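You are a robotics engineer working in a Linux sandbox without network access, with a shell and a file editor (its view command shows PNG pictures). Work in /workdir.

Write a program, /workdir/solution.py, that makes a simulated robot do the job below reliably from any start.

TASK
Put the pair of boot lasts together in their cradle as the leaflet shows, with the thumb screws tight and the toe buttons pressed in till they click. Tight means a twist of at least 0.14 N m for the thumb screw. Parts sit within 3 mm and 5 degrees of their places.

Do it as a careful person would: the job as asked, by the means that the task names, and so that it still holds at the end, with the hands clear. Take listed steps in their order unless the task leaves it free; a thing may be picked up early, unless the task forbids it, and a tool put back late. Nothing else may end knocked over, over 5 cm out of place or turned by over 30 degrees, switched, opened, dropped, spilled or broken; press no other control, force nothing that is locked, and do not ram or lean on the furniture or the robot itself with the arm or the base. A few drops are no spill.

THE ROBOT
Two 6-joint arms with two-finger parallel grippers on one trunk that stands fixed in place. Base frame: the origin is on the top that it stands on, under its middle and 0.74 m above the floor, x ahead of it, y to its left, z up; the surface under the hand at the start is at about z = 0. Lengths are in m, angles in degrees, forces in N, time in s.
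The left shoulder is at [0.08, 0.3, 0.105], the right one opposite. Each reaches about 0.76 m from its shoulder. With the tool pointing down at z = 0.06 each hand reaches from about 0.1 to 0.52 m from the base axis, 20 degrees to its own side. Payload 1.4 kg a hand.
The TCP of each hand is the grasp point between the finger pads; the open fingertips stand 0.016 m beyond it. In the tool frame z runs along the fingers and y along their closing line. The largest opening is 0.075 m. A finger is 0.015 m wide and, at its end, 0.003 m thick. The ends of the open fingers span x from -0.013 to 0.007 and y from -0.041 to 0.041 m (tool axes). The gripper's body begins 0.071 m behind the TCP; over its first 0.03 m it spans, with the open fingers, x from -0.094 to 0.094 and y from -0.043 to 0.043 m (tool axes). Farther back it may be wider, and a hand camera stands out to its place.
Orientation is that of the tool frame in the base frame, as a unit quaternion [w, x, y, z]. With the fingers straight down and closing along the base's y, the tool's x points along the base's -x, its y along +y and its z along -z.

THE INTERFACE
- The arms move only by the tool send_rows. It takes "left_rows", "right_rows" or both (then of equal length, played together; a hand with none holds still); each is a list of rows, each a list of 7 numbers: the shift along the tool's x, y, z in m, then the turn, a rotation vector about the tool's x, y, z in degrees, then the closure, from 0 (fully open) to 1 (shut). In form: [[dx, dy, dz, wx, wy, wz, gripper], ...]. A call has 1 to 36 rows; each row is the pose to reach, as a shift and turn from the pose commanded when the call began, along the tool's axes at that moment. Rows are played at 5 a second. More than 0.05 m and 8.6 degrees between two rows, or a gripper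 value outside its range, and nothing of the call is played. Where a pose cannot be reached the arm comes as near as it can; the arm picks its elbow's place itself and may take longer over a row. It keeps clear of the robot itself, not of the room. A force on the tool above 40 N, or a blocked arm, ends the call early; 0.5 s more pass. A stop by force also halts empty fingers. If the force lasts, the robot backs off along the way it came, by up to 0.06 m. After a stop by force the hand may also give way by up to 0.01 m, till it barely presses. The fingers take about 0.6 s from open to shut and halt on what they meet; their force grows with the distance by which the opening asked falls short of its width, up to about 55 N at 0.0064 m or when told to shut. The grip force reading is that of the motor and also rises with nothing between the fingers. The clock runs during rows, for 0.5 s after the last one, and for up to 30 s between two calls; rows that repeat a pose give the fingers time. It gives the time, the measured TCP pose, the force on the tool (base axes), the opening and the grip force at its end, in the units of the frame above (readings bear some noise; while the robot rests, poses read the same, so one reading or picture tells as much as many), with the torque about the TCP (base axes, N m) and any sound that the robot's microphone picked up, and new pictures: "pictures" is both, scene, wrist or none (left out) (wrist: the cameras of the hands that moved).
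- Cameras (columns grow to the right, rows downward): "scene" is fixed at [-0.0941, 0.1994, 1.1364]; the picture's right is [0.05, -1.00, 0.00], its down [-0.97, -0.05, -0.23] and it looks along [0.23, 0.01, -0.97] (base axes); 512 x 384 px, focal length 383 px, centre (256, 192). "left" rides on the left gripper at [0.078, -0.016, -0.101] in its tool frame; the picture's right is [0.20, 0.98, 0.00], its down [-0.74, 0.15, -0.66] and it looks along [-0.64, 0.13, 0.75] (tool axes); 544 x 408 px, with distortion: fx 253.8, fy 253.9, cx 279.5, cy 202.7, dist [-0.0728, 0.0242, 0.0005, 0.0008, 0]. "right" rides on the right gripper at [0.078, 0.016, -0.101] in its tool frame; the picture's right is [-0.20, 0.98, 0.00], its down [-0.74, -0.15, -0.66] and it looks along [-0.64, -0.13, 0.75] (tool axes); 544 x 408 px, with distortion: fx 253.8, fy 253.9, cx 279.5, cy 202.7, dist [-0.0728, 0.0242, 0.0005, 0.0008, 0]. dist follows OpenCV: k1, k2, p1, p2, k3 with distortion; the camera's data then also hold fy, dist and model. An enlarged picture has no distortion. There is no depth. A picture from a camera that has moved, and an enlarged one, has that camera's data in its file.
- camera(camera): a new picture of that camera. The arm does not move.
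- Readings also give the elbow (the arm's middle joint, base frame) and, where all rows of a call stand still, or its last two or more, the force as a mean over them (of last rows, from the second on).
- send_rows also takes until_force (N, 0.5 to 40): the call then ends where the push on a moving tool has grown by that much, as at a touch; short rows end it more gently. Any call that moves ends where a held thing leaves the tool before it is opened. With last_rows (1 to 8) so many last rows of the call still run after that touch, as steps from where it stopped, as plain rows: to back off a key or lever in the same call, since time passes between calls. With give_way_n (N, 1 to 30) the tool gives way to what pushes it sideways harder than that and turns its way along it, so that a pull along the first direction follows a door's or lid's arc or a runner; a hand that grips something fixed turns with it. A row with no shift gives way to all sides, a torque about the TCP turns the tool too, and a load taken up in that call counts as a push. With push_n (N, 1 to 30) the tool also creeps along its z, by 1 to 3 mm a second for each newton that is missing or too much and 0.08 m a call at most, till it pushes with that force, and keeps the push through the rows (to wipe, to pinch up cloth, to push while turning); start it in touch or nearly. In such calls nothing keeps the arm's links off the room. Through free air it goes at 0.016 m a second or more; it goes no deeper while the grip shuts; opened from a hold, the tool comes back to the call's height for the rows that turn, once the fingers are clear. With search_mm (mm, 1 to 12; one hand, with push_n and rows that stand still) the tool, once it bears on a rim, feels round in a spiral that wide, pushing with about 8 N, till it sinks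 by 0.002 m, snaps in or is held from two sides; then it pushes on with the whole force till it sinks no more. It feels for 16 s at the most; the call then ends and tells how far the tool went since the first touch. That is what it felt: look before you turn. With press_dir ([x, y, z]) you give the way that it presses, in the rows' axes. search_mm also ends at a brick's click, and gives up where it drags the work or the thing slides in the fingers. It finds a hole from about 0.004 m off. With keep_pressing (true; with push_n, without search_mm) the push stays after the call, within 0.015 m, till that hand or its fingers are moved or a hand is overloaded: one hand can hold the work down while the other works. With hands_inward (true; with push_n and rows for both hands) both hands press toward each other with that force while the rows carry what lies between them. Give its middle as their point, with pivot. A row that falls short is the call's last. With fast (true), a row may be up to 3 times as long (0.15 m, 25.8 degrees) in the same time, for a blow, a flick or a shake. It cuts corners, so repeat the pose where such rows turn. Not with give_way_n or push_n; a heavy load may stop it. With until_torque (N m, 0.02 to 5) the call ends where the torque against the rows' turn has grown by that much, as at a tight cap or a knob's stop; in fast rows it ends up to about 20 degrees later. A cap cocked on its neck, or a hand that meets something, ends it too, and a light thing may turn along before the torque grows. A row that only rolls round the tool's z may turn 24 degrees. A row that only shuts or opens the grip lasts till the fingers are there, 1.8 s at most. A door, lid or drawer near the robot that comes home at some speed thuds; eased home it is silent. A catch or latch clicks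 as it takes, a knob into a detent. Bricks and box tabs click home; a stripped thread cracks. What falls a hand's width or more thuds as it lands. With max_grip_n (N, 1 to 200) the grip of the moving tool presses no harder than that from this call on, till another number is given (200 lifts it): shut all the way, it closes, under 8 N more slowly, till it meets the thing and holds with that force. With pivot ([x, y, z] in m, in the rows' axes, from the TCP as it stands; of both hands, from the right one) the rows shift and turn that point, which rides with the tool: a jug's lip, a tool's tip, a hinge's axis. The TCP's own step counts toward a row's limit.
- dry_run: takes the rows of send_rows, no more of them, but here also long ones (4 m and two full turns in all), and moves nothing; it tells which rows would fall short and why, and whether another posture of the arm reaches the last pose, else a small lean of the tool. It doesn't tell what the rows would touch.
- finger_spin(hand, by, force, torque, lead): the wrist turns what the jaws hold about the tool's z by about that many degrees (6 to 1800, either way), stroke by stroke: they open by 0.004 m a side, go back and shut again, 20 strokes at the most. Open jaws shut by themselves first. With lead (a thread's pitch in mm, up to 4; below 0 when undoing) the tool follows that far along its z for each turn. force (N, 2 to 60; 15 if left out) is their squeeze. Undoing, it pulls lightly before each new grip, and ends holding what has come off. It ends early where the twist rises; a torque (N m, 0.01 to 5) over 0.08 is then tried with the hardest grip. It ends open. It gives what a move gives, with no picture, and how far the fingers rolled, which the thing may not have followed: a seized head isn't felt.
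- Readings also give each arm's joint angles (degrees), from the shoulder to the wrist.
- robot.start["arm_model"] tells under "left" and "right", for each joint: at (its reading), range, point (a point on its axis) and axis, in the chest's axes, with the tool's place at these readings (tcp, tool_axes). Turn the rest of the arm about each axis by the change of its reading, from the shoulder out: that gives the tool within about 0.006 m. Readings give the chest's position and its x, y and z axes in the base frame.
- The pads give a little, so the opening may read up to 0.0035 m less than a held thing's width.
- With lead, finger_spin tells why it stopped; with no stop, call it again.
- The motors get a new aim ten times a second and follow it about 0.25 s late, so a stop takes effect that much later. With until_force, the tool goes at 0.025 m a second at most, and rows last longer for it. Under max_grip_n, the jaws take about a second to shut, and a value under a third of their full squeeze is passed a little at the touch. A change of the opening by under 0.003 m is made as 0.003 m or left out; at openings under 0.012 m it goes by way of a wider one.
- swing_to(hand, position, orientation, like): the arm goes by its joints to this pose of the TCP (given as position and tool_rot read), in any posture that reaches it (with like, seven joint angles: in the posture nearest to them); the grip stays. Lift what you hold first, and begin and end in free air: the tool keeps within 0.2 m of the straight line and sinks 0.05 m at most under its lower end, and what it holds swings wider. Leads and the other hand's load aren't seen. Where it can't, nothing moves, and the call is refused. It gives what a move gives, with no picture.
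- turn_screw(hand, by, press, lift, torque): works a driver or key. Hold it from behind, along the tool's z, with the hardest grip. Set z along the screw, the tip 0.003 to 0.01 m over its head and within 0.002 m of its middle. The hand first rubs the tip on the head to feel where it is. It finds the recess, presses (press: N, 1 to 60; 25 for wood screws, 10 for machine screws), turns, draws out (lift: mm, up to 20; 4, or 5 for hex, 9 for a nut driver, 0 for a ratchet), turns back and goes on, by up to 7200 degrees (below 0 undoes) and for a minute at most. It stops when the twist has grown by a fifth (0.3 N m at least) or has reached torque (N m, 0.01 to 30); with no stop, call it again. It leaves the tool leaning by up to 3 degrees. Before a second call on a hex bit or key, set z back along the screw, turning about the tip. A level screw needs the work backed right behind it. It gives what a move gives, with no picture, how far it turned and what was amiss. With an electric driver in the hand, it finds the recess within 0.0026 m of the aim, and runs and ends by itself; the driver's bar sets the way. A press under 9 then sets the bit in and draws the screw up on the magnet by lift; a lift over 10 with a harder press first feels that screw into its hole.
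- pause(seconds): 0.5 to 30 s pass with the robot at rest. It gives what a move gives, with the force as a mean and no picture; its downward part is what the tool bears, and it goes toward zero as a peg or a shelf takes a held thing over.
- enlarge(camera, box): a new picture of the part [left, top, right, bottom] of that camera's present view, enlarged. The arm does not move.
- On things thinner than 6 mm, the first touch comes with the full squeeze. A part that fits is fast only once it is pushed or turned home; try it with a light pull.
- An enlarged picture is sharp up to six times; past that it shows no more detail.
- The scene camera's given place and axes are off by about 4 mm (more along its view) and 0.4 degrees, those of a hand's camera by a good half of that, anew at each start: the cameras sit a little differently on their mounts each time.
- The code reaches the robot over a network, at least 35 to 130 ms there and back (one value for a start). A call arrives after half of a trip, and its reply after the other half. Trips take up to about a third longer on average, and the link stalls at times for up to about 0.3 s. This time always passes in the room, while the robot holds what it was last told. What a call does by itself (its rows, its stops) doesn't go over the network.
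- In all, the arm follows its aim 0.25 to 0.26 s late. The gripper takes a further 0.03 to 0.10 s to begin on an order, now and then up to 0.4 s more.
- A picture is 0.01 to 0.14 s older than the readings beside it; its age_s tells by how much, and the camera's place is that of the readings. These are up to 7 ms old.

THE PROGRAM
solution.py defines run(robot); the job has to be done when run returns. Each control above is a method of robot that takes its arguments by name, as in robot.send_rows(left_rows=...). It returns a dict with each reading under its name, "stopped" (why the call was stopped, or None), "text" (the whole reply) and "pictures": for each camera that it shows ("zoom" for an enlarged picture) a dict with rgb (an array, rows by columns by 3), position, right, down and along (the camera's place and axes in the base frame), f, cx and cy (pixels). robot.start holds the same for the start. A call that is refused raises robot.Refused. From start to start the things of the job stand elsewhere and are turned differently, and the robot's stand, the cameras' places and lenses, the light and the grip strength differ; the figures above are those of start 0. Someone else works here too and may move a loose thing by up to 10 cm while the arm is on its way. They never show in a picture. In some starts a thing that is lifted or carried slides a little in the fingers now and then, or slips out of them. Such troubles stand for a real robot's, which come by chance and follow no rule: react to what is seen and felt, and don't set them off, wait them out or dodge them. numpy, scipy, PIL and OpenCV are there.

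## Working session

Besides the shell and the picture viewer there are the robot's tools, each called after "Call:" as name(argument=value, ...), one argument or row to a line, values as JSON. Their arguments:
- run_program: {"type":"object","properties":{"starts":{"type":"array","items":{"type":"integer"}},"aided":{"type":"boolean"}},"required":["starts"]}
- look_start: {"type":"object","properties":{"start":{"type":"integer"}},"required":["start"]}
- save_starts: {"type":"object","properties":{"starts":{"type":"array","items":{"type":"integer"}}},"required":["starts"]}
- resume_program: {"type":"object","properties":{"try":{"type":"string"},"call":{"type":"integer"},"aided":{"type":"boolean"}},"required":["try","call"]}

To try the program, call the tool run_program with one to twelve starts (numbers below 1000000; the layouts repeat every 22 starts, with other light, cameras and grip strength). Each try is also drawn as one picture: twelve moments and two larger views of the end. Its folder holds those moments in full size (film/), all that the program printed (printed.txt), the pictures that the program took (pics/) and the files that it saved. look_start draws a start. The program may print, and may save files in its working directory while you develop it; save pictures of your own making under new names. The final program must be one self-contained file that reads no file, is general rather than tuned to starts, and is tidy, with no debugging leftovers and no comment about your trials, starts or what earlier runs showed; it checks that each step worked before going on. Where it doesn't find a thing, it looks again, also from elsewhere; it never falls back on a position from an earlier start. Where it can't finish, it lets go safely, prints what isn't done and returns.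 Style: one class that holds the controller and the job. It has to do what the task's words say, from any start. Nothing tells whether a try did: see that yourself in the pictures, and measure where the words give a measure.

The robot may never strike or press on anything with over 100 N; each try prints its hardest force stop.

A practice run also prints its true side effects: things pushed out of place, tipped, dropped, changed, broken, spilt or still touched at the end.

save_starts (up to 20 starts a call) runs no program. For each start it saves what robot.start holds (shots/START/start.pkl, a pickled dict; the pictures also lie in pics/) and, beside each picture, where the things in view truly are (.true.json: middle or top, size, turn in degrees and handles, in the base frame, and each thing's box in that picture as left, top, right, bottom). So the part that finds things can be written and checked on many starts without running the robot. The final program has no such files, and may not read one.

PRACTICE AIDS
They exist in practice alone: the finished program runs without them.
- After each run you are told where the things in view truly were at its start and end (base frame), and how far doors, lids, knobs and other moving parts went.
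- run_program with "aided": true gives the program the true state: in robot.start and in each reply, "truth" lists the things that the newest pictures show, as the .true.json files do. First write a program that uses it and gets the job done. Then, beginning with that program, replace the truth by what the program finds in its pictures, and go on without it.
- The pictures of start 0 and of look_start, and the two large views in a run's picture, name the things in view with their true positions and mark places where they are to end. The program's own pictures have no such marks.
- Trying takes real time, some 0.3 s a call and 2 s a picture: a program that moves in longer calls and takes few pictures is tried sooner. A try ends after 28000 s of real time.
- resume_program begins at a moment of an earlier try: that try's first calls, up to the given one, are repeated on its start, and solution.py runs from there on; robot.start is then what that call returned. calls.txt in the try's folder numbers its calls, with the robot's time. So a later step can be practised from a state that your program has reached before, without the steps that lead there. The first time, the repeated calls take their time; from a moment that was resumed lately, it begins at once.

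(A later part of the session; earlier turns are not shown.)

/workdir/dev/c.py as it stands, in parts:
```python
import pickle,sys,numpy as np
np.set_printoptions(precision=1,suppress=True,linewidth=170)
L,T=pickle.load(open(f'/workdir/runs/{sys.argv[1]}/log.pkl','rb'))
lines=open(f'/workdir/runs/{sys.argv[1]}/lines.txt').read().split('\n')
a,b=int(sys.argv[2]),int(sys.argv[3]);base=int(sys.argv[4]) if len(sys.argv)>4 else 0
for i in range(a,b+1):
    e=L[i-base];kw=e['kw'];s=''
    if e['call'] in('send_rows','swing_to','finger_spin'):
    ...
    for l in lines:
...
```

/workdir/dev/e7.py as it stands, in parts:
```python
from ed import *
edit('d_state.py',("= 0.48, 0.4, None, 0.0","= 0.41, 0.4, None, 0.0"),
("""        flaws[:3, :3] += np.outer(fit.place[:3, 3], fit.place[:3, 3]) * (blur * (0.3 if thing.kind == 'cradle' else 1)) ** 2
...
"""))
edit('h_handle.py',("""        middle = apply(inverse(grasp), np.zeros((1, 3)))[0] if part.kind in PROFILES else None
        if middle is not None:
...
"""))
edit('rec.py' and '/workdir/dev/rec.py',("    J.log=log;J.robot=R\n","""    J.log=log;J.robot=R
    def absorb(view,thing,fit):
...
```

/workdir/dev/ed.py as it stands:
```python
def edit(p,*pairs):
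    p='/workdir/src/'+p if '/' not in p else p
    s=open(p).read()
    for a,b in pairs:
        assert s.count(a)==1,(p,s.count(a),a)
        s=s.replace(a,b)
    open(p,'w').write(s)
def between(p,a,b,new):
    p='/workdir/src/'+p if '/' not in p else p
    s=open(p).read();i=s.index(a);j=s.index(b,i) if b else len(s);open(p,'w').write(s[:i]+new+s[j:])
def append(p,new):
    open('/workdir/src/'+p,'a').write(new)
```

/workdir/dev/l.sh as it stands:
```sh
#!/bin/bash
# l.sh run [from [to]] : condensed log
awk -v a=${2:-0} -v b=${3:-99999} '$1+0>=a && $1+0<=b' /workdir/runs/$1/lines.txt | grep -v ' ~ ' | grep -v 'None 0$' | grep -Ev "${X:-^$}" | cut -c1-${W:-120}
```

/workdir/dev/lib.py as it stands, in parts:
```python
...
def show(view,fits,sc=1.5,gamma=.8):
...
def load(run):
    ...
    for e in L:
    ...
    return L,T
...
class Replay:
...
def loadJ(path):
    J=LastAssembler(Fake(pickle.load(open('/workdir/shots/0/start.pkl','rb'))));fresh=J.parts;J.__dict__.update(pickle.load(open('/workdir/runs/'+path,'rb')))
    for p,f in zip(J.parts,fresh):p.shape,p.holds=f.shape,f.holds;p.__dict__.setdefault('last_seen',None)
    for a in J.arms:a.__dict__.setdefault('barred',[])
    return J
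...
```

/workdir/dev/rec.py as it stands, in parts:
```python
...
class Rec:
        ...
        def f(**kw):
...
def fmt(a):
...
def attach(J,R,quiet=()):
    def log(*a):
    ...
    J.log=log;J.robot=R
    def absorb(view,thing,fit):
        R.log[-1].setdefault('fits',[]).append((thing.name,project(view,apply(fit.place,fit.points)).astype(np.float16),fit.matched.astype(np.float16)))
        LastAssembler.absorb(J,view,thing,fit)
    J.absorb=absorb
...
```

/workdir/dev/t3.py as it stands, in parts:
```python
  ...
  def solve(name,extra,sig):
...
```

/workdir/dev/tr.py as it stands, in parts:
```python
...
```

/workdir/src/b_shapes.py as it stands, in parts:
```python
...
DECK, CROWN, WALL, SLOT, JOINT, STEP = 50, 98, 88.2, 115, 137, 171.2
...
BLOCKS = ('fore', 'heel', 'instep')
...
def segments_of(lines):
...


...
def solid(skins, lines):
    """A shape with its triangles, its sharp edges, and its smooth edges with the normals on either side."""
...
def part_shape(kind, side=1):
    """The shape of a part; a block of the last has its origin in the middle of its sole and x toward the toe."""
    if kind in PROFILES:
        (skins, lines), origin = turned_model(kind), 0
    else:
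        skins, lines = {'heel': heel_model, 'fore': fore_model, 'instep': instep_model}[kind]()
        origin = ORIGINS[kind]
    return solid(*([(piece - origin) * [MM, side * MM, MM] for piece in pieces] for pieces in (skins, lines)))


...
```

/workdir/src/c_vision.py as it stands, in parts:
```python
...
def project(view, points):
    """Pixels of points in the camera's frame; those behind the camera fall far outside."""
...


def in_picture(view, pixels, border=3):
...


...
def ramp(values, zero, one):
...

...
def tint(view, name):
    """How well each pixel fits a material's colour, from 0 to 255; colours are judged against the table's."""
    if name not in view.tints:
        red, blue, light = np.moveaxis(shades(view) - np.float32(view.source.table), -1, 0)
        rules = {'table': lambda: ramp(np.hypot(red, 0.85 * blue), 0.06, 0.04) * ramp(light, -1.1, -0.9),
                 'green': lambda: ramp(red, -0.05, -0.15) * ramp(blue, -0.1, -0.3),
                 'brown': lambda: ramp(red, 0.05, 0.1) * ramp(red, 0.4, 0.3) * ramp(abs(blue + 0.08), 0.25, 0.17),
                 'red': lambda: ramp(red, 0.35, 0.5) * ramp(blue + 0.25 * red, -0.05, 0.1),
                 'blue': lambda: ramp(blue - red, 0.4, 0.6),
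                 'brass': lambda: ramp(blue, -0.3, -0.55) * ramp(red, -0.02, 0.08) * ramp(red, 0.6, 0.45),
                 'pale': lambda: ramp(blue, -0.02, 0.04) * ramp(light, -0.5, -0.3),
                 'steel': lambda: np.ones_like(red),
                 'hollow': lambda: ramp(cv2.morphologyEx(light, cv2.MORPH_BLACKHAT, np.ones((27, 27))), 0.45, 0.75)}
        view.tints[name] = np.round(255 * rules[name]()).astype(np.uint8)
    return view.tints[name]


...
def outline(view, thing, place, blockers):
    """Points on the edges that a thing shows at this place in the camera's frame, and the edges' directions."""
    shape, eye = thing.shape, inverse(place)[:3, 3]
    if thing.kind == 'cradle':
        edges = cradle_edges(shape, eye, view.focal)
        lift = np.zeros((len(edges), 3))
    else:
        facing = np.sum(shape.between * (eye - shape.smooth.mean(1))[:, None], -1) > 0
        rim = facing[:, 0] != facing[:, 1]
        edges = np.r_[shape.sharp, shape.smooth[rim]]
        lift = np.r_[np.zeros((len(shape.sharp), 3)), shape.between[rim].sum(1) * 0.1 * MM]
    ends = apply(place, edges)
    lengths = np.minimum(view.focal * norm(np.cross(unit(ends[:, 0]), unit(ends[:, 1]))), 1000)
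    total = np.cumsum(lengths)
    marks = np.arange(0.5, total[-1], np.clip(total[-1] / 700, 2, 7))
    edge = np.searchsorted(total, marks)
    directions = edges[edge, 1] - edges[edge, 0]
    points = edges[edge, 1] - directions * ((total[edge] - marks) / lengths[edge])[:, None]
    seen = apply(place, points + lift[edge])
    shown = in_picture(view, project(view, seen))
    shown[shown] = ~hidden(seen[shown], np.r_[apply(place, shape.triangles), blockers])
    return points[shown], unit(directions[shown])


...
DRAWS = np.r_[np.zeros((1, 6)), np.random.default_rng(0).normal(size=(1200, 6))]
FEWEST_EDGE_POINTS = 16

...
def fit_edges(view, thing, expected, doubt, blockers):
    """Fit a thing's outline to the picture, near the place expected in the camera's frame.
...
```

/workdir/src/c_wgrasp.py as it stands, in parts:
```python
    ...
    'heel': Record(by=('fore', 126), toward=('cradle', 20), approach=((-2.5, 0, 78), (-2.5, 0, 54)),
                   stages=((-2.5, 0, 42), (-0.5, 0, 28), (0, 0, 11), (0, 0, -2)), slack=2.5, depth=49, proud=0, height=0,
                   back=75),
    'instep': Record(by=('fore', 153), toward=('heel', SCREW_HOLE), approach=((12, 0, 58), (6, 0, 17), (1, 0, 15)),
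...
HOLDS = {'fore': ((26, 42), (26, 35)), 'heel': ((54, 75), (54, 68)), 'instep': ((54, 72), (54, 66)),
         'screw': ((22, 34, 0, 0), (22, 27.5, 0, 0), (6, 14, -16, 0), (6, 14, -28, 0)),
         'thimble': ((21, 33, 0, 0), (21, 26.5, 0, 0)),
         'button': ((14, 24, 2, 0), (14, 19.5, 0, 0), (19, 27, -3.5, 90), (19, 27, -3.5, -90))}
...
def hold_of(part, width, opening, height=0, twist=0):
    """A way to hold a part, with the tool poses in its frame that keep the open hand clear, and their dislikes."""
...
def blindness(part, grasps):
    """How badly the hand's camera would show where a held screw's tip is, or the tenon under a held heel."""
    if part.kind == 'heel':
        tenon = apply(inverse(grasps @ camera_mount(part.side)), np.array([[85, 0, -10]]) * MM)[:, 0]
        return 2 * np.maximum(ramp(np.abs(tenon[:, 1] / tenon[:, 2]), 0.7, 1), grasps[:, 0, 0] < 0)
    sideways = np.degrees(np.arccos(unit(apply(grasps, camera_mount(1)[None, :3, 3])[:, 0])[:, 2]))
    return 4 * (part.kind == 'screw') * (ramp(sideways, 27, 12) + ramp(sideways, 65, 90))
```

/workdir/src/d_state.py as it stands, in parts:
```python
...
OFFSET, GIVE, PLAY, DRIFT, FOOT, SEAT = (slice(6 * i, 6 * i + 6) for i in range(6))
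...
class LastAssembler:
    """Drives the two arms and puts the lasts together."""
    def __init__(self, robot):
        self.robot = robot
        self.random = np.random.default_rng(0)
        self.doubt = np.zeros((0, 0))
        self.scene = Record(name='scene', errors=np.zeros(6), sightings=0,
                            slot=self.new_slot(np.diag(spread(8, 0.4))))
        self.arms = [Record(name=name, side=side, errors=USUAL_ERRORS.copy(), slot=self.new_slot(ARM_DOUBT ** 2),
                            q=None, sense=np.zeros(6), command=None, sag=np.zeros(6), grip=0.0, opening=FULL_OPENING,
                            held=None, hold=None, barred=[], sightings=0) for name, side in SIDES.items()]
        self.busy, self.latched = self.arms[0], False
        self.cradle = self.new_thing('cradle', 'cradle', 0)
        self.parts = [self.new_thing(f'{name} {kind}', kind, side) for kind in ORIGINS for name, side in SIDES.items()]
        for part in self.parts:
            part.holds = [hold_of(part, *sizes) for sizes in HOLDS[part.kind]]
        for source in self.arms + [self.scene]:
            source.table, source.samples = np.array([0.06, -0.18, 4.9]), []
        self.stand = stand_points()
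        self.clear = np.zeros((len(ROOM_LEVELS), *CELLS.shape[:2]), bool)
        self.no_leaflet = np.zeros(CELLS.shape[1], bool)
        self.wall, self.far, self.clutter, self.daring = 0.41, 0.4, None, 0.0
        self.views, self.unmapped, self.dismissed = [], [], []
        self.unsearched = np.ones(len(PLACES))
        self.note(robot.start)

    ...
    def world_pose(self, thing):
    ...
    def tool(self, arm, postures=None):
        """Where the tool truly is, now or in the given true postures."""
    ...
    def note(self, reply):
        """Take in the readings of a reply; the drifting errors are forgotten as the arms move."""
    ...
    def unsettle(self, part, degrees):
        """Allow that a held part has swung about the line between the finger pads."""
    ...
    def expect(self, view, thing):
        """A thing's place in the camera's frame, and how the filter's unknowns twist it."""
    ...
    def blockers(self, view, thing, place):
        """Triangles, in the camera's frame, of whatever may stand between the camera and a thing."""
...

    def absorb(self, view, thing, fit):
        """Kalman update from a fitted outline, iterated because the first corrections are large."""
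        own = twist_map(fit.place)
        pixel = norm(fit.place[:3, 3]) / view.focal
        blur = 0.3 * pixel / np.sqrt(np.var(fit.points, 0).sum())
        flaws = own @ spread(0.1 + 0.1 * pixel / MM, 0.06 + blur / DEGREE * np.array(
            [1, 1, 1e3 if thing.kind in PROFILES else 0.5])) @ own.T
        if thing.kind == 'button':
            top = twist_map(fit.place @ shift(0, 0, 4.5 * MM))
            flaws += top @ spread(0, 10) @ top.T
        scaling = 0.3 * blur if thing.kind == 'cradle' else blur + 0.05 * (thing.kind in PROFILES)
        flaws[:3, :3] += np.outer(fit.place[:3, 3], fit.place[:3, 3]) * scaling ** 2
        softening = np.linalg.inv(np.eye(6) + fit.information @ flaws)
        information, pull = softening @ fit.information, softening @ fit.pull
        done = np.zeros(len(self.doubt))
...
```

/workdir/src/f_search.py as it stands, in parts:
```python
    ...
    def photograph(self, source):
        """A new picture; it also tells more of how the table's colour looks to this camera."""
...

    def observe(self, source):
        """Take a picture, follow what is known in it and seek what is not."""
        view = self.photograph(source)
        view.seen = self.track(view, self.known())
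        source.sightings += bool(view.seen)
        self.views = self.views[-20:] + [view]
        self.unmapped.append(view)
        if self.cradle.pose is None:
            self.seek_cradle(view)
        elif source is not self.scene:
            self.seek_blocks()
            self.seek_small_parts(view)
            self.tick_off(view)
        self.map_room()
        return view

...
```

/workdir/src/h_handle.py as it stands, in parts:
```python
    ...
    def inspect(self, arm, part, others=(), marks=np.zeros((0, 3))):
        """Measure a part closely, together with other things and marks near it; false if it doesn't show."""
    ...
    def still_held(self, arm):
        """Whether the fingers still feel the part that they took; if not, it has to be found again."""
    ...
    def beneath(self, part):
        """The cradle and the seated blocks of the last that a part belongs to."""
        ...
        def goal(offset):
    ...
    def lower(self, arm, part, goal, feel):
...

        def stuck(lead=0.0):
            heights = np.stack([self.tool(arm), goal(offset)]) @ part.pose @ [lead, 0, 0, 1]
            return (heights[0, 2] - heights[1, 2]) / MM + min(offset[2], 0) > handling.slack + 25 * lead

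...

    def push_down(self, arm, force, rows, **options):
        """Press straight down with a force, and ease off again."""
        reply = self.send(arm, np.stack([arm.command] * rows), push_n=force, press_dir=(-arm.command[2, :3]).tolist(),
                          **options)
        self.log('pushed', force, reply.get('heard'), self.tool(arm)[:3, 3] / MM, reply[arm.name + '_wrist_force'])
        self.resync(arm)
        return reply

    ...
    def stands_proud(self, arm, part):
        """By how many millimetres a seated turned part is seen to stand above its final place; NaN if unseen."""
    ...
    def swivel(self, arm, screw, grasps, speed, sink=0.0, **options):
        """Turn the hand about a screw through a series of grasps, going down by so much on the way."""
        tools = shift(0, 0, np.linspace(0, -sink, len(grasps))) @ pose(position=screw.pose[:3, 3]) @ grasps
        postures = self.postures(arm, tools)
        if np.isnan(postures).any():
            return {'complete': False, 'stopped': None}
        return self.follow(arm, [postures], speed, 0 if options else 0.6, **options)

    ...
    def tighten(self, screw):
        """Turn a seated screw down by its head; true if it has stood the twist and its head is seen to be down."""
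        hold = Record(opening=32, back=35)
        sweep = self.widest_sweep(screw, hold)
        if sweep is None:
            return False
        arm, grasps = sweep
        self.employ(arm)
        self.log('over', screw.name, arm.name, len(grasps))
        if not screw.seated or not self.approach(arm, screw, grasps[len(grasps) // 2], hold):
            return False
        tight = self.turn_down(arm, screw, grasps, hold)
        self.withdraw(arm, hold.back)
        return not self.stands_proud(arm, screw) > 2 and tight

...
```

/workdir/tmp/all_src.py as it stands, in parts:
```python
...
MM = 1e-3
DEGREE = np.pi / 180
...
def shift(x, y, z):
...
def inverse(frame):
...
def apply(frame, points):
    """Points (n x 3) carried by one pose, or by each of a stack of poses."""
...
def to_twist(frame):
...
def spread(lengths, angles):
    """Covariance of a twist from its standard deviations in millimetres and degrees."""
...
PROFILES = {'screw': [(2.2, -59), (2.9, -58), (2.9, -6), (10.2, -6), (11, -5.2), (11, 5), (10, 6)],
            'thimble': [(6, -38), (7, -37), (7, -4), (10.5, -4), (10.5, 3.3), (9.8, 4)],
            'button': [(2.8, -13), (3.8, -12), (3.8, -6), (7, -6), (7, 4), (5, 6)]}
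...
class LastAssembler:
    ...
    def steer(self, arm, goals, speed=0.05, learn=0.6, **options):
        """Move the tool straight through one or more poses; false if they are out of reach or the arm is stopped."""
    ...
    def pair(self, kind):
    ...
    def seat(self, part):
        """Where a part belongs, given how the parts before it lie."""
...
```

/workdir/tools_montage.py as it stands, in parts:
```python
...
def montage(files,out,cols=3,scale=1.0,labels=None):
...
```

View /workdir/tmp/m.png

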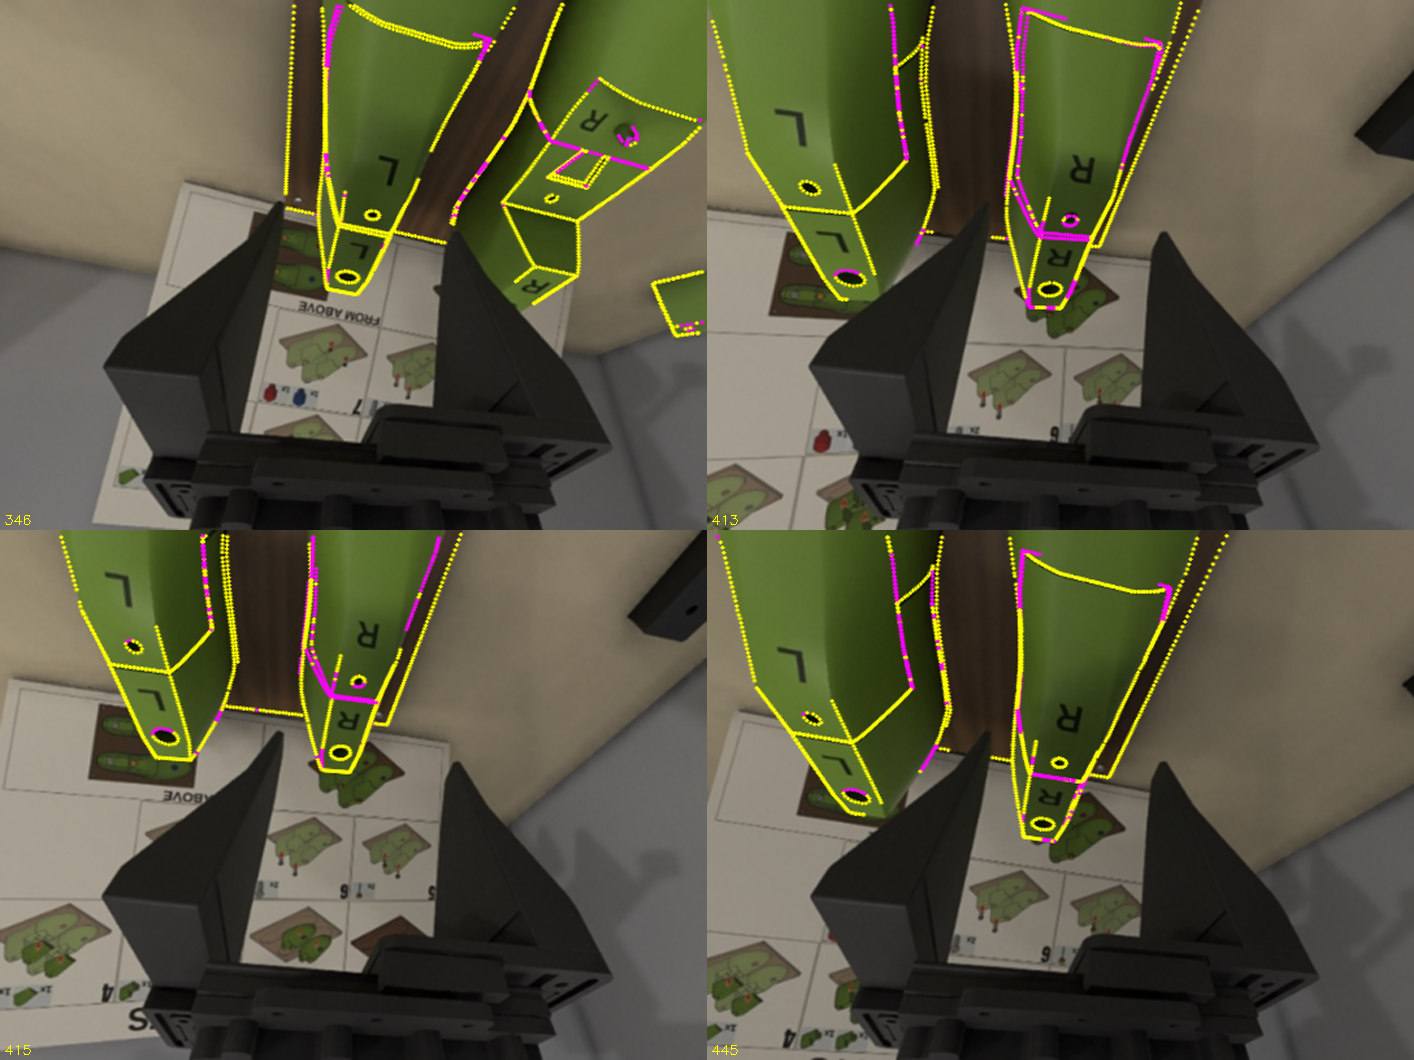

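```bash
cd /workdir/dev; cat > e.py <<'EOF'
from ed import *
edit('h_handle.py',
("""        tools = shift(0, 0, np.linspace(0, -sink, len(grasps)))""","""        if len(grasps) < 2:
            return {'complete': True, 'stopped': None}
        tools = shift(0, 0, np.linspace(0, -sink, len(grasps)))"""),
("self.stands_proud(arm, screw) > 2 and","self.stands_proud(arm, screw) > 3 and"))
between('h_handle.py',"        def stuck(lead=0.0):","    def push_down",'''        def lag(lead=0.0):
            heights = np.stack([self.tool(arm), goal(offset)]) @ part.pose @ [lead, 0, 0, 1]
            return (heights[0, 2] - heights[1, 2]) / MM + min(offset[2], 0) - 25 * lead

        for offset in handling.stages:
            self.steer(arm, goal(offset), 0.025, 0)
            if self.still_held(arm) and handling.slack < lag() < handling.slack + 3.5:
                self.steer(arm, goal(np.subtract(offset, (0, 0, lag() + 1))), 0.025, 0)
            if feel and self.still_held(arm) and lag() > handling.slack:
                self.log('feel')
                self.push_down(arm, 8, 5, search_mm=3)
                if self.still_held(arm):
                    self.steer(arm, goal(offset), 0.025, 0)
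            entering = part.kind == 'heel' and offset is handling.stages[1]
            if entering and self.still_held(arm):
                self.unsettle(part, 3)
                self.inspect(arm, part, self.beneath(part))
            if not self.still_held(arm):
                return False
            self.log('stage', offset, to_twist(inverse(self.seat(part)) @ self.world_pose(part)) / np.r_[[MM] * 3, [DEGREE] * 3])
            if lag(0.06 * entering) > handling.slack:
                return False
        return True

''')
edit('c_wgrasp.py',
("""stages=((-2.5, 0, 42), (-0.5, 0, 28), (0, 0, 11), (0, 0, -2)), slack=2.5, depth=49, proud=0, height=0,
                   back=75),""","""stages=((-2.5, 0, 44), (1, 0, 42), (0.5, 0, 28), (0.3, 0, 11), (0, 0, -2)), slack=2.5, depth=49,
                   proud=0, height=0, back=75),"""),
("return 2 * np.maximum(ramp(np.abs(tenon[:, 1] / tenon[:, 2]), 0.7, 1), grasps[:, 0, 0] < 0)",
 "return np.maximum(ramp(np.abs(tenon[:, 1] / tenon[:, 2]), 0.7, 1.5), 1.5 * (grasps[:, 0, 0] < 0))"))
# seams
edit('b_shapes.py',
("""    return solid(*([(piece - origin) * [MM, side * MM, MM] for piece in pieces] for pieces in (skins, lines)))
""","""    shape = solid(*([(piece - origin) * [MM, side * MM, MM] for piece in pieces] for pieces in (skins, lines)))
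    along, _, height = segments_of(lines).mean(1).T
    depth = np.min([along - WALL, STEP - along, height - DECK], 0)
    shape.seams = (np.abs(depth) < 0.6) & (kind in BLOCKS)
    return shape
"""),
('''"""The shape of a part; a block of the last has its origin in the middle of its sole and x toward the toe."""''',
'''"""The shape of a part; a block of the last has its origin in the middle of its sole and x toward the toe.

    Seams are those edges that no longer show once the instep block lies flush.
    """'''))
edit('c_vision.py',
("""        edges = np.r_[shape.sharp, shape.smooth[rim]]
        lift = np.r_[np.zeros((len(shape.sharp), 3)), shape""","""        sharp = shape.sharp[~(shape.seams & thing.cover.seated)]
        edges = np.r_[sharp, shape.smooth[rim]]
        lift = np.r_[np.zeros((len(sharp), 3)), shape"""),
("""    shape, eye = thing.shape, inverse(place)[:3, 3]
""","""    if thing.kind == 'work':
        shown = in_picture(view, project(view, apply(place, thing.points)))
        return thing.points[shown], thing.directions[shown]
    shape, eye = thing.shape, inverse(place)[:3, 3]
"""),
("""                 'steel': lambda""","""                 'work': lambda: np.maximum(tint(view, 'green'), tint(view, 'brown')) / 255,
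                 'steel': lambda"""))
edit('d_state.py',
("""            part.holds = [hold_of(part, *sizes) for sizes in HOLDS[part.kind]]
""","""            part.holds = [hold_of(part, *sizes) for sizes in HOLDS[part.kind]]
            part.cover = self.pair('instep')[part.side < 0]
"""))
EOF
python3 e.py
sed -i "s/for p,f in zip(J.parts,fresh):p.shape,p.holds=f.shape,f.holds;/for p,f in zip(J.parts,fresh):p.shape,p.holds=f.shape,f.holds;p.cover=J.parts[4+(p.side<0)];/" lib.py rec.py
W=130 ./l.sh 027_start2 340 400;  python3 c.py 027_start2 349 372
```

```text
341 aim right instep True 0.6 (cc lh rf ri lt)
342 stage (-1 0 13) [0.2 -0.2 13.3 0.3 -0.3 0.0]
343 stage (-0.5 0 5) [0.0 -0.2 5.4 0.1 -0.2 0.0]
344 stage (0 0 -2) [-0.23 -0.13 0.28 0.16 -0.03 0.04]
348 seated? right instep [2.1 0.2 1.1 0.7 -1.6 -0.0]
348 snap right instep t 448
348 DONE right instep
350 move left screw (right 1.8 True 34 0)
355 left screw [0.11 -0.15 0.01] 0.79 3
356 move left screw (right 1.6 True 34 0)
367 closed left screw 0.02 [0.0008 0.0004 -0.0000 -0.0049 -0.0023 0.0014]
370 in hand [0.94 -0.89 -0.91 0.73 -0.44 0.10]
374 aim left screw True 12.7 (cc li ls)
379 aim left screw True 3.4 (cc li ls)
384 aim left screw True 2.1 (cc li ls)
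388 stage (0 0 47) [0.2 0.3 44.6 0.3 -0.1 165.1]
389 stage (0 0 36) [-0.2 -0.3 42.0 0.5 0.9 165.0]
392 aim left screw True 2.5 (cc li ls)
396 aim left screw True 2.3 (cc li ls)
400 stage (0 0 47) [-0.1 -0.4 46.0 -0.1 0.6 165.1]
349 dry_r every row is in reach
350 send_ l n9 d[ -90.6   43.7 -259.7] q[ -1.6 -10.3  59.3  70.   86.7   1.1] p[366.8 298.3 416.2] F[ 0 -1  0] o71.5  
   > 350 move left screw (right 1.8 True 34 0)
351 send_ r n3 d[0. 0. 0.] q[ 20.7 -13.1  64.4  65.6  92.   -0.5] p[ 349.8 -196.9  414.6] F[1 0 1] o33.8  
352 dry_r every row is in reach
353 send_ r n17 d[396.  133.1 -14.5] q[ 68.4 -26.8 136.8  59.1  80.1 -53. ] p[ 128.8 -142.5   68.7] F[-1  0  0] o33.8  
   > 355 left screw [0.11 -0.15 0.01] 0.79 3
   > 356 move left screw (right 1.6 True 34 0)
357 dry_r every row is in reach
358 send_ r n2 d[-7.1  9.2 -2.2] q[ 71.7 -29.9 137.8  58.8  80.7 -48.9] p[ 118.5 -142.2   72.4] F[0 0 1] o33.8  
361 send_ r n6 d[-0.5  3.6 27.5] q[ 74.4 -27.3 142.1  51.8  81.9 -46.5] p[ 114.6 -135.2   47.8] F[ 0 -1  0] o33.8  
364 send_ r n5 d[-1.4  3.8 20.7] q[ 75.8 -25.3 145.7  46.1  81.4 -45.3] p[ 109.4 -131.1   28. ] F[0 0 0] o33.8  
365 send_ r n3 d[ 2.6 -4.5 -2.2] q[ 75.3 -25.6 145.9  45.8  81.9 -45.7] p[ 112.4 -131.3   28. ] F[1 1 1] o33.8  
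366 send_ r n2 d[-0.9  3.1 -0. ] q[ 75.2 -25.9 145.9  46.   81.5 -45.1] p[ 110.6 -132.    28.5] F[ 0 -1  0] o33.8  
367 send_ r n3 d[0. 0. 0.] q[ 75.1 -26.  146.   46.   81.3 -45.2] p[ 110.4 -131.8   28.7] F[0 1 0] o20.0  
   > 367 closed left screw 0.02 [0.0008 0.0004 -0.0000 -0.0049 -0.0023 0.0014]
368 send_ r n6 d[-12.   -4.5 -45.9] q[ 74.7 -28.3 136.7  57.9  81.3 -45.9] p[ 111.9 -133.4   74. ] F[0 0 0] o20.0  
   > 370 in hand [0.94 -0.89 -0.91 0.73 -0.44 0.10]
371 dry_r every row is in reach
372 send_ r n15 d[-141.1 -350.4  -72.8] q[ 75.9  51.3  45.4  74.  158.1 -98. ] p[347.2 141.1 208. ] F[1 2 0] o20.0  
```

```bash
cd /workdir/dev; cat > e.py <<'EOF'
from ed import *
edit('f_search.py',
("""    def observe(self, source):
""",'''    def register(self, view):
        """Fit the cradle and the blocks in it as one thing, which finds the camera's aim even from far off."""
        seated, edges = [part for part in self.parts if part.seated and part.kind in BLOCKS], []
        for thing in [self.cradle] + seated if seated and view.source is not self.scene else []:
            place, local = self.expect(view, thing)[0], inverse(self.cradle.pose) @ thing.pose
            points, directions = outline(view, thing, place, self.blockers(view, thing, place))
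            edges += list(zip(apply(local, points), directions @ local[:3, :3].T))
        if len(edges) < 200:
            return
        work = Record(kind='work', colour='work', edges=np.array(edges))
        place, effect = self.expect(view, self.cradle)
        doubt, best = effect @ self.doubt @ effect.T, None
        for lengths, angles in ((1, 0.3), (4, 1.2), (8, 2.5)):
            fit = fit_edges(view, work, place, 1.5 * doubt + spread(lengths, angles), None)
            self.log('reg', lengths, fit and (fit.share, to_twist(inverse(place) @ fit.place) / np.r_[[MM] * 3, [DEGREE] * 3]))
            if fit and (best is None or fit.share > best.share + 0.03):
                best = fit
            if best and best.share > GOOD_SHARE:
                break
        if best and best.share > 0.4:
            miss = to_twist(best.place @ inverse(place))
            surprise = miss @ np.linalg.solve(doubt + spread(0.7, 0.2), miss)
            slot = view.source.slot[OFFSET]
            self.doubt[slot, slot] += np.clip(surprise / 15 - 1, 0, 10) * 0.1
            self.log('surprise', surprise)
            self.absorb(view, self.cradle, best, spread(0.8, 0.2))

    def observe(self, source):
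'''),
("""        view = self.photograph(source)
        view.seen""","""        view = self.photograph(source)
        self.register(view)
        view.seen"""))
edit('c_vision.py',
("""        shown = in_picture(view, project(view, apply(place, thing.points)))
        return thing.points[shown], thing.directions[shown]
""","""        return np.moveaxis(thing.edges[in_picture(view, project(view, apply(place, thing.edges[:, 0])))], 1, 0)
"""),
("FEWEST_EDGE_POINTS = 16","FEWEST_EDGE_POINTS, GOOD_SHARE = 16, 0.6"))
edit('d_state.py',
("def absorb(self, view, thing, fit):","def absorb(self, view, thing, fit, looseness=0):"),
("""        flaws = own @ spread(0.1 + 0.1 * pixel / MM, 0.06 + blur / DEGREE * np.array(
            [1, 1, 1e3 if thing.kind in PROFILES else 0.5])) @ own.T""","""        flaws = own @ (looseness + spread(0.1 + 0.1 * pixel / MM, 0.06 + blur / DEGREE * np.array(
            [1, 1, 1e3 if thing.kind in PROFILES else 0.5]))) @ own.T"""))
edit('/workdir/dev/rec.py',("def absorb(view,thing,fit):","def absorb(view,thing,fit,*a):"),("LastAssembler.absorb(J,view,thing,fit)","LastAssembler.absorb(J,view,thing,fit,*a)"))
EOF
python3 e.py
cat > t15.py <<'EOF'
"t15.py run J to : replay pictures from a snapshot (static things only)"
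from lib import *
exec(open('rec.py').read().split('def fmt')[1].split('def attach')[0].join(['def fmt','']))
run,j,end=sys.argv[1],int(sys.argv[2]),int(sys.argv[3])
L,T=load(run);J=loadJ(f'{run}/J_{j}.pkl');R=Replay(L);J.robot=R
J.log=lambda *a:print('  ',R.i,*map(fmt,a))
J.seek_blocks=lambda:None;J.seek_small_parts=lambda v:None;J.tick_off=lambda v:None;J.map_room=lambda:None
for p in J.parts:
    if not p.seated:p.pose=None
ims=[];show_=eval(sys.argv[4]) if len(sys.argv)>4 else []
fits=[]
def absorb(view,thing,fit,*a):fits.append(fit);LastAssembler.absorb(J,view,thing,fit,*a)
J.absorb=absorb
for i in range(j+1,end+1):
    e=L[i];R.i=i
    if 'left_opening' in e:J.note(e)
    elif e['call']=='camera':
        fits.clear();t=time.time()
        v=J.observe({'scene':J.scene,'left':J.arms[0],'right':J.arms[1]}[e['kw']['camera']])
        if v.seen:print(i,e['kw']['camera'][0],[n[0]+n.split()[-1][0] for n in v.seen],[round(float(f.share),2) for f in fits],'%.1fs'%(time.time()-t),fmt(J.tool(v.source)[:3,3]*1000) if v.source is not J.scene else '')
        if i in show_:ims.append(show(v,fits[1:] or fits,1.2))
if ims:montage(ims,'/workdir/tmp/m.png',2,1,[str(i) for i in show_])
EOF
export OMP_NUM_THREADS=1 OPENBLAS_NUM_THREADS=1; python3 t15.py 027_start2 348 400 '[373,383]'
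```

```text
   354 reg 1 (0.637 [-10.5 10.0 18.3 1.8 -0.0 1.0])
   354 surprise 26.9
354 r ['cc', 'li'] [0.64, 0.91, 0.59] 0.2s [128.9 -153.1 65.8]
   359 reg 1 (0.668 [-2.4 2.2 0.5 0.1 0.1 0.1])
   359 surprise 3.15
359 r ['cc', 'lf'] [0.67, 0.89, 0.64] 0.2s [118.9 -155.1 66.1]
   362 reg 1 (0.726 [-1.7 0.5 -1.3 -0.4 -0.2 0.2])
   362 surprise 2.66
362 r ['cc', 'lf'] [0.73, 0.91, 0.68] 0.1s [116.3 -149.9 40.0]
   369 reg 1 (0.591 [-3.0 -1.0 -3.3 -0.2 -0.1 0.3])
   369 reg 4 (0.591 [-2.1 -1.0 -2.6 0.1 -0.4 -0.1])
   369 reg 8 (0.586 [-1.3 -0.8 -2.3 0.2 -0.6 -0.5])
   369 surprise 5.18
369 r ['cc', 'lf', 'rf', 'ri'] [0.59, 0.89, 0.64, 0.62, 0.55] 0.2s [113.4 -147.2 65.3]
   373 reg 1 (0.706 [0.7 -12.5 -5.1 -0.6 0.4 -0.7])
   373 surprise 47
373 r ['cc', 'rh', 'li'] [0.71, 0.92, 0.9, 0.75] 0.2s [360.4 136.4 193.7]
   378 reg 1 (0.763 [0.91 -0.24 -0.48 0.67 -0.32 -0.12])
   378 surprise 8.36
378 r ['cc', 'rh', 'li', 'ri'] [0.76, 0.95, 0.93, 0.86, 0.94] 0.2s [364.1 132.7 177.4]
   383 reg 1 (0.78 [-0.1 -1.8 -0.7 0.1 -0.2 -0.1])
   383 surprise 5.93
383 r ['cc', 'rh', 'li', 'ri'] [0.78, 0.95, 0.93, 0.89, 0.95] 0.2s [363.5 131.2 178.6]
   391 reg 1 (0.765 [-0.51 0.87 0.57 0.34 -0.07 0.02])
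   391 surprise 1.71
391 r ['cc', 'rh', 'li', 'ri'] [0.77, 0.97, 0.9, 0.89, 0.95] 0.2s [364.5 130.0 175.3]
   395 reg 1 (0.736 [-0.33 0.28 -0.33 0.06 -0.00 0.07])
   395 surprise 0.322
395 r ['cc', 'rh', 'li', 'ri'] [0.74, 0.97, 0.94, 0.91, 0.95] 0.2s [365.7 130.5 180.4]
```

```bash
cd /workdir/dev; export OMP_NUM_THREADS=1 OPENBLAS_NUM_THREADS=1; python3 tr.py 027_start2 370 395 'screw'; python3 t15.py 027_start2 799 836 '[823,827]' | tail -32
```

```text
370 enlarg ts [104, -127, 53] y-177 t81
372 send_r ts [373, 129, 165] y-175 t1
375 send_r ts [381, 121, 150] y-176 t1
376 send_r ts [376, 124, 153] y-175 t1
377 send_r ts [376, 125, 149] y-176 t1
380 send_r ts [376, 124, 150] y-176 t1
381 send_r ts [376, 124, 149] y-175 t1
382 send_r ts [376, 124, 150] y-175 t1
385 send_r ts [378, 121, 151] y-176 t1
386 send_r ts [379, 121, 150] y-176 t1
387 send_r ts [378, 121, 154] y-176 t1
388 send_r ts [377, 122, 137] y-175 t1
389 send_r ts [377, 123, 136] y-176 t2
390 send_r ts [377, 122, 147] y-175 t1
393 send_r ts [377, 121, 149] y-175 t1
394 send_r ts [378, 122, 152] y-176 t2
   805 reg 1 (0.552 [-3.3 4.3 14.4 1.6 0.7 0.2])
   805 reg 4 (0.595 [-5.1 6.4 13.9 1.2 1.0 0.4])
   805 reg 8 (0.482 [-20.9 10.2 16.6 1.9 2.3 1.8])
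   805 surprise 67.6
805 r ['cc', 'lf'] [0.59, 0.74, 0.43] 0.2s [250.3 -246.4 53.2]
   810 reg 1 (0.529 [-0.60 0.72 -0.51 -0.24 0.32 -0.05])
   810 reg 4 (0.556 [0.8 4.3 -0.5 -0.4 0.8 -0.3])
   810 reg 8 (0.621 [-1.8 -1.6 -0.9 -0.3 -0.1 -0.2])
   810 surprise 4.36
810 r ['cc', 'lh', 'lf', 'rf'] [0.62, 0.82, 0.46, 0.67, 0.85] 0.2s [251.5 -236.8 48.3]
   813 reg 1 (0.532 [0.58 -0.16 -0.88 -0.19 0.43 -0.23])
   813 reg 4 (0.551 [1.7 2.3 -1.0 -0.3 0.7 -0.4])
   813 reg 8 (0.572 [2.0 2.9 -1.0 -0.4 0.7 -0.9])
   813 surprise 34
813 r ['cc', 'lh', 'lf'] [0.57, 0.73, 0.44, 0.87] 0.2s [249.1 -221.8 29.5]
   819 reg 1 (0.811 [-0.2 -1.9 -3.1 -0.2 0.1 -0.2])
   819 surprise 2.37
819 r ['cc', 'lh', 'lf'] [0.81, 0.89, 0.7, 0.6] 0.2s [249.8 -210.3 58.7]
   823 reg 1 (0.699 [-0.5 -6.0 -17.1 -0.9 1.0 -0.9])
   823 surprise 35.1
823 r ['cc', 'rh', 'lf', 'rf', 'li', 'ri', 'rs'] [0.7, 0.91, 0.57, 0.84, 0.79, 0.73, 0.56, 0.71] 0.3s [241.5 135.2 107.1]
   828 reg 1 (0.685 [1.08 -0.76 -0.27 -0.13 0.02 -0.29])
   828 surprise 1.78
828 r ['cc', 'rh', 'lf', 'rf', 'li', 'ri'] [0.68, 0.93, 0.43, 0.78, 0.73, 0.73, 0.58] 0.3s [248.6 130.9 75.8]
   832 reg 1 (0.703 [-0.46 0.20 -0.67 -0.15 0.09 0.05])
   832 surprise 0.936
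832 r ['cc', 'rh', 'lf', 'rf', 'li', 'ri'] [0.7, 0.91, 0.55, 0.84, 0.72, 0.72, 0.57] 0.2s [249.6 128.4 75.8]
```

View /workdir/tmp/m.png

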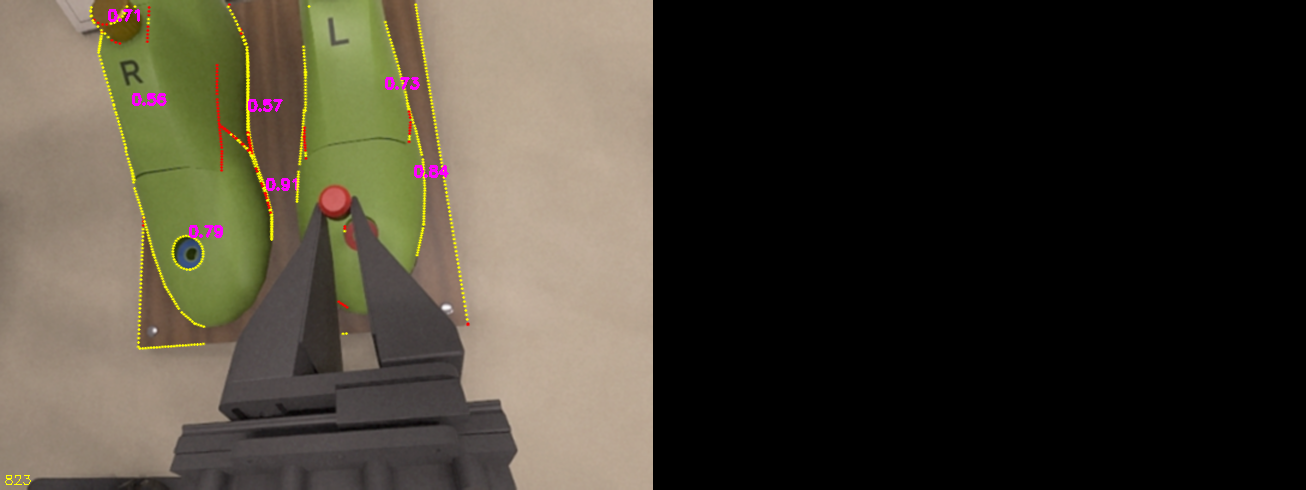

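```bash
cd /workdir/dev; W=130 ./l.sh 027_start2 799 850 | head -20; python3 c.py 027_start2 820 836; python3 tr.py 027_start2 820 850 'button'
```

```text
799 seated? right thimble [0.0 0.0 0.4 0.2 2.0 0.1]
799 snap right thimble t 1124
799 DONE right thimble
801 move left button (right 4.1 True 24 0)
806 left button [0.24 -0.20 0.01] 0.8 7
807 move left button (right 4.3 True 24 0)
817 closed left button 0.0125 [-0.0006 0.0004 0.0003 0.0008 -0.0012 0.0038]
820 in hand [-0.71 -0.52 -0.01 0.47 -1.11 0.22]
824 aim left button True 22 (cc)
829 aim left button True 4 (cc lb)
833 aim left button True 2 (cc lb)
837 stage (0 0 -1.5) [-0.4 -0.7 4.4 -1.0 -1.0 -179.9]
840 aim left button True 0.3 (cc lb)
842 aim left button True 0.6 (cc lb)
843 feel
844 pushed 8 None [243.2 128.1 55.5] (-6.8 0.2 9.4)
846 stage (0 0 -1.5) [-2.9 -2.8 4.5 1.7 1.9 179.9]
849 aim left button True 4.1 (cc lb)
   > 820 in hand [-0.71 -0.52 -0.01 0.47 -1.11 0.22]
821 dry_r every row is in reach
822 send_ r n19 d[-304.4  -35.6  180.7] q[ 89.7  35.6  82.9  53.6 143.7 -96.4] p[221.8 140.8 120.3] F[ 0 -1  0] o12.5  
   > 824 aim left button True 22 (cc)
825 send_ r n7 d[-20.9  12.9  29.6] q[ 88.1  37.4  88.1  47.4 144.1 -97.2] p[234.5 131.5  86.5] F[0 0 0] o12.5  
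826 send_ r n4 d[-2.5 -5.7 -9.4] q[ 88.9  37.5  87.7  47.7 144.1 -96.1] p[228.4 134.1  88.1] F[ 0  2 -1] o12.5  
827 send_ r n2 d[ 3.6 -1.6  0.9] q[ 88.8  37.5  87.7  46.6 144.2 -97. ] p[229.7 136.6  88.5] F[0 1 0] o12.5  
   > 829 aim left button True 4 (cc lb)
830 send_ r n3 d[-3.3  5.9  4.2] q[ 88.7  37.4  88.2  47.7 143.5 -96.2] p[229.7 131.4  84.2] F[0 0 0] o12.5  
831 send_ r n3 d[ 4.  -4.7 -1.2] q[ 88.6  37.7  87.   48.4 143.7 -96.5] p[230.8 134.7  88.1] F[ 0 -2  0] o12.5  
   > 833 aim left button True 2 (cc lb)
834 send_ r n2 d[-2.9  0.1 -1.6] q[ 88.7  37.5  87.9  47.2 143.2 -97.1] p[228.9 135.   85. ] F[0 1 0] o12.5  
835 send_ r n2 d[ 2.8 -0.6 -1.2] q[ 88.7  37.5  87.2  48.3 143.3 -96.6] p[229.3 134.5  87.6] F[0 0 0] o12.5  
836 send_ r n2 d[-2.   0.2  1.2] q[ 88.6  37.5  87.3  47.2 143.4 -96.7] p[230.2 136.6  88. ] F[0 0 1] o12.5  
820 enlarg rtb [251, -204, 53] y11 t90
822 send_r rtb [251, 129, 98] y175 t3
825 send_r rtb [263, 119, 65] y174 t4
826 send_r rtb [258, 121, 66] y174 t3
827 send_r rtb [258, 125, 67] y174 t3
830 send_r rtb [258, 119, 63] y174 t3
831 send_r rtb [259, 122, 67] y174 t3
834 send_r rtb [258, 122, 63] y174 t3
835 send_r rtb [258, 122, 66] y174 t3
836 send_r rtb [258, 124, 66] y174 t3
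837 send_r rtb [259, 124, 58] y174 t3
838 send_r rtb [259, 122, 65] y174 t3
843 send_r rtb [260, 124, 58] y173 t3
844 send_r rtb [261, 124, 58] y173 t11
845 swing_ rtb [262, 125, 58] y174 t12
846 send_r rtb [263, 126, 59] y173 t3
847 send_r rtb [262, 122, 62] y173 t3
850 send_r rtb [260, 119, 62] y174 t3
```

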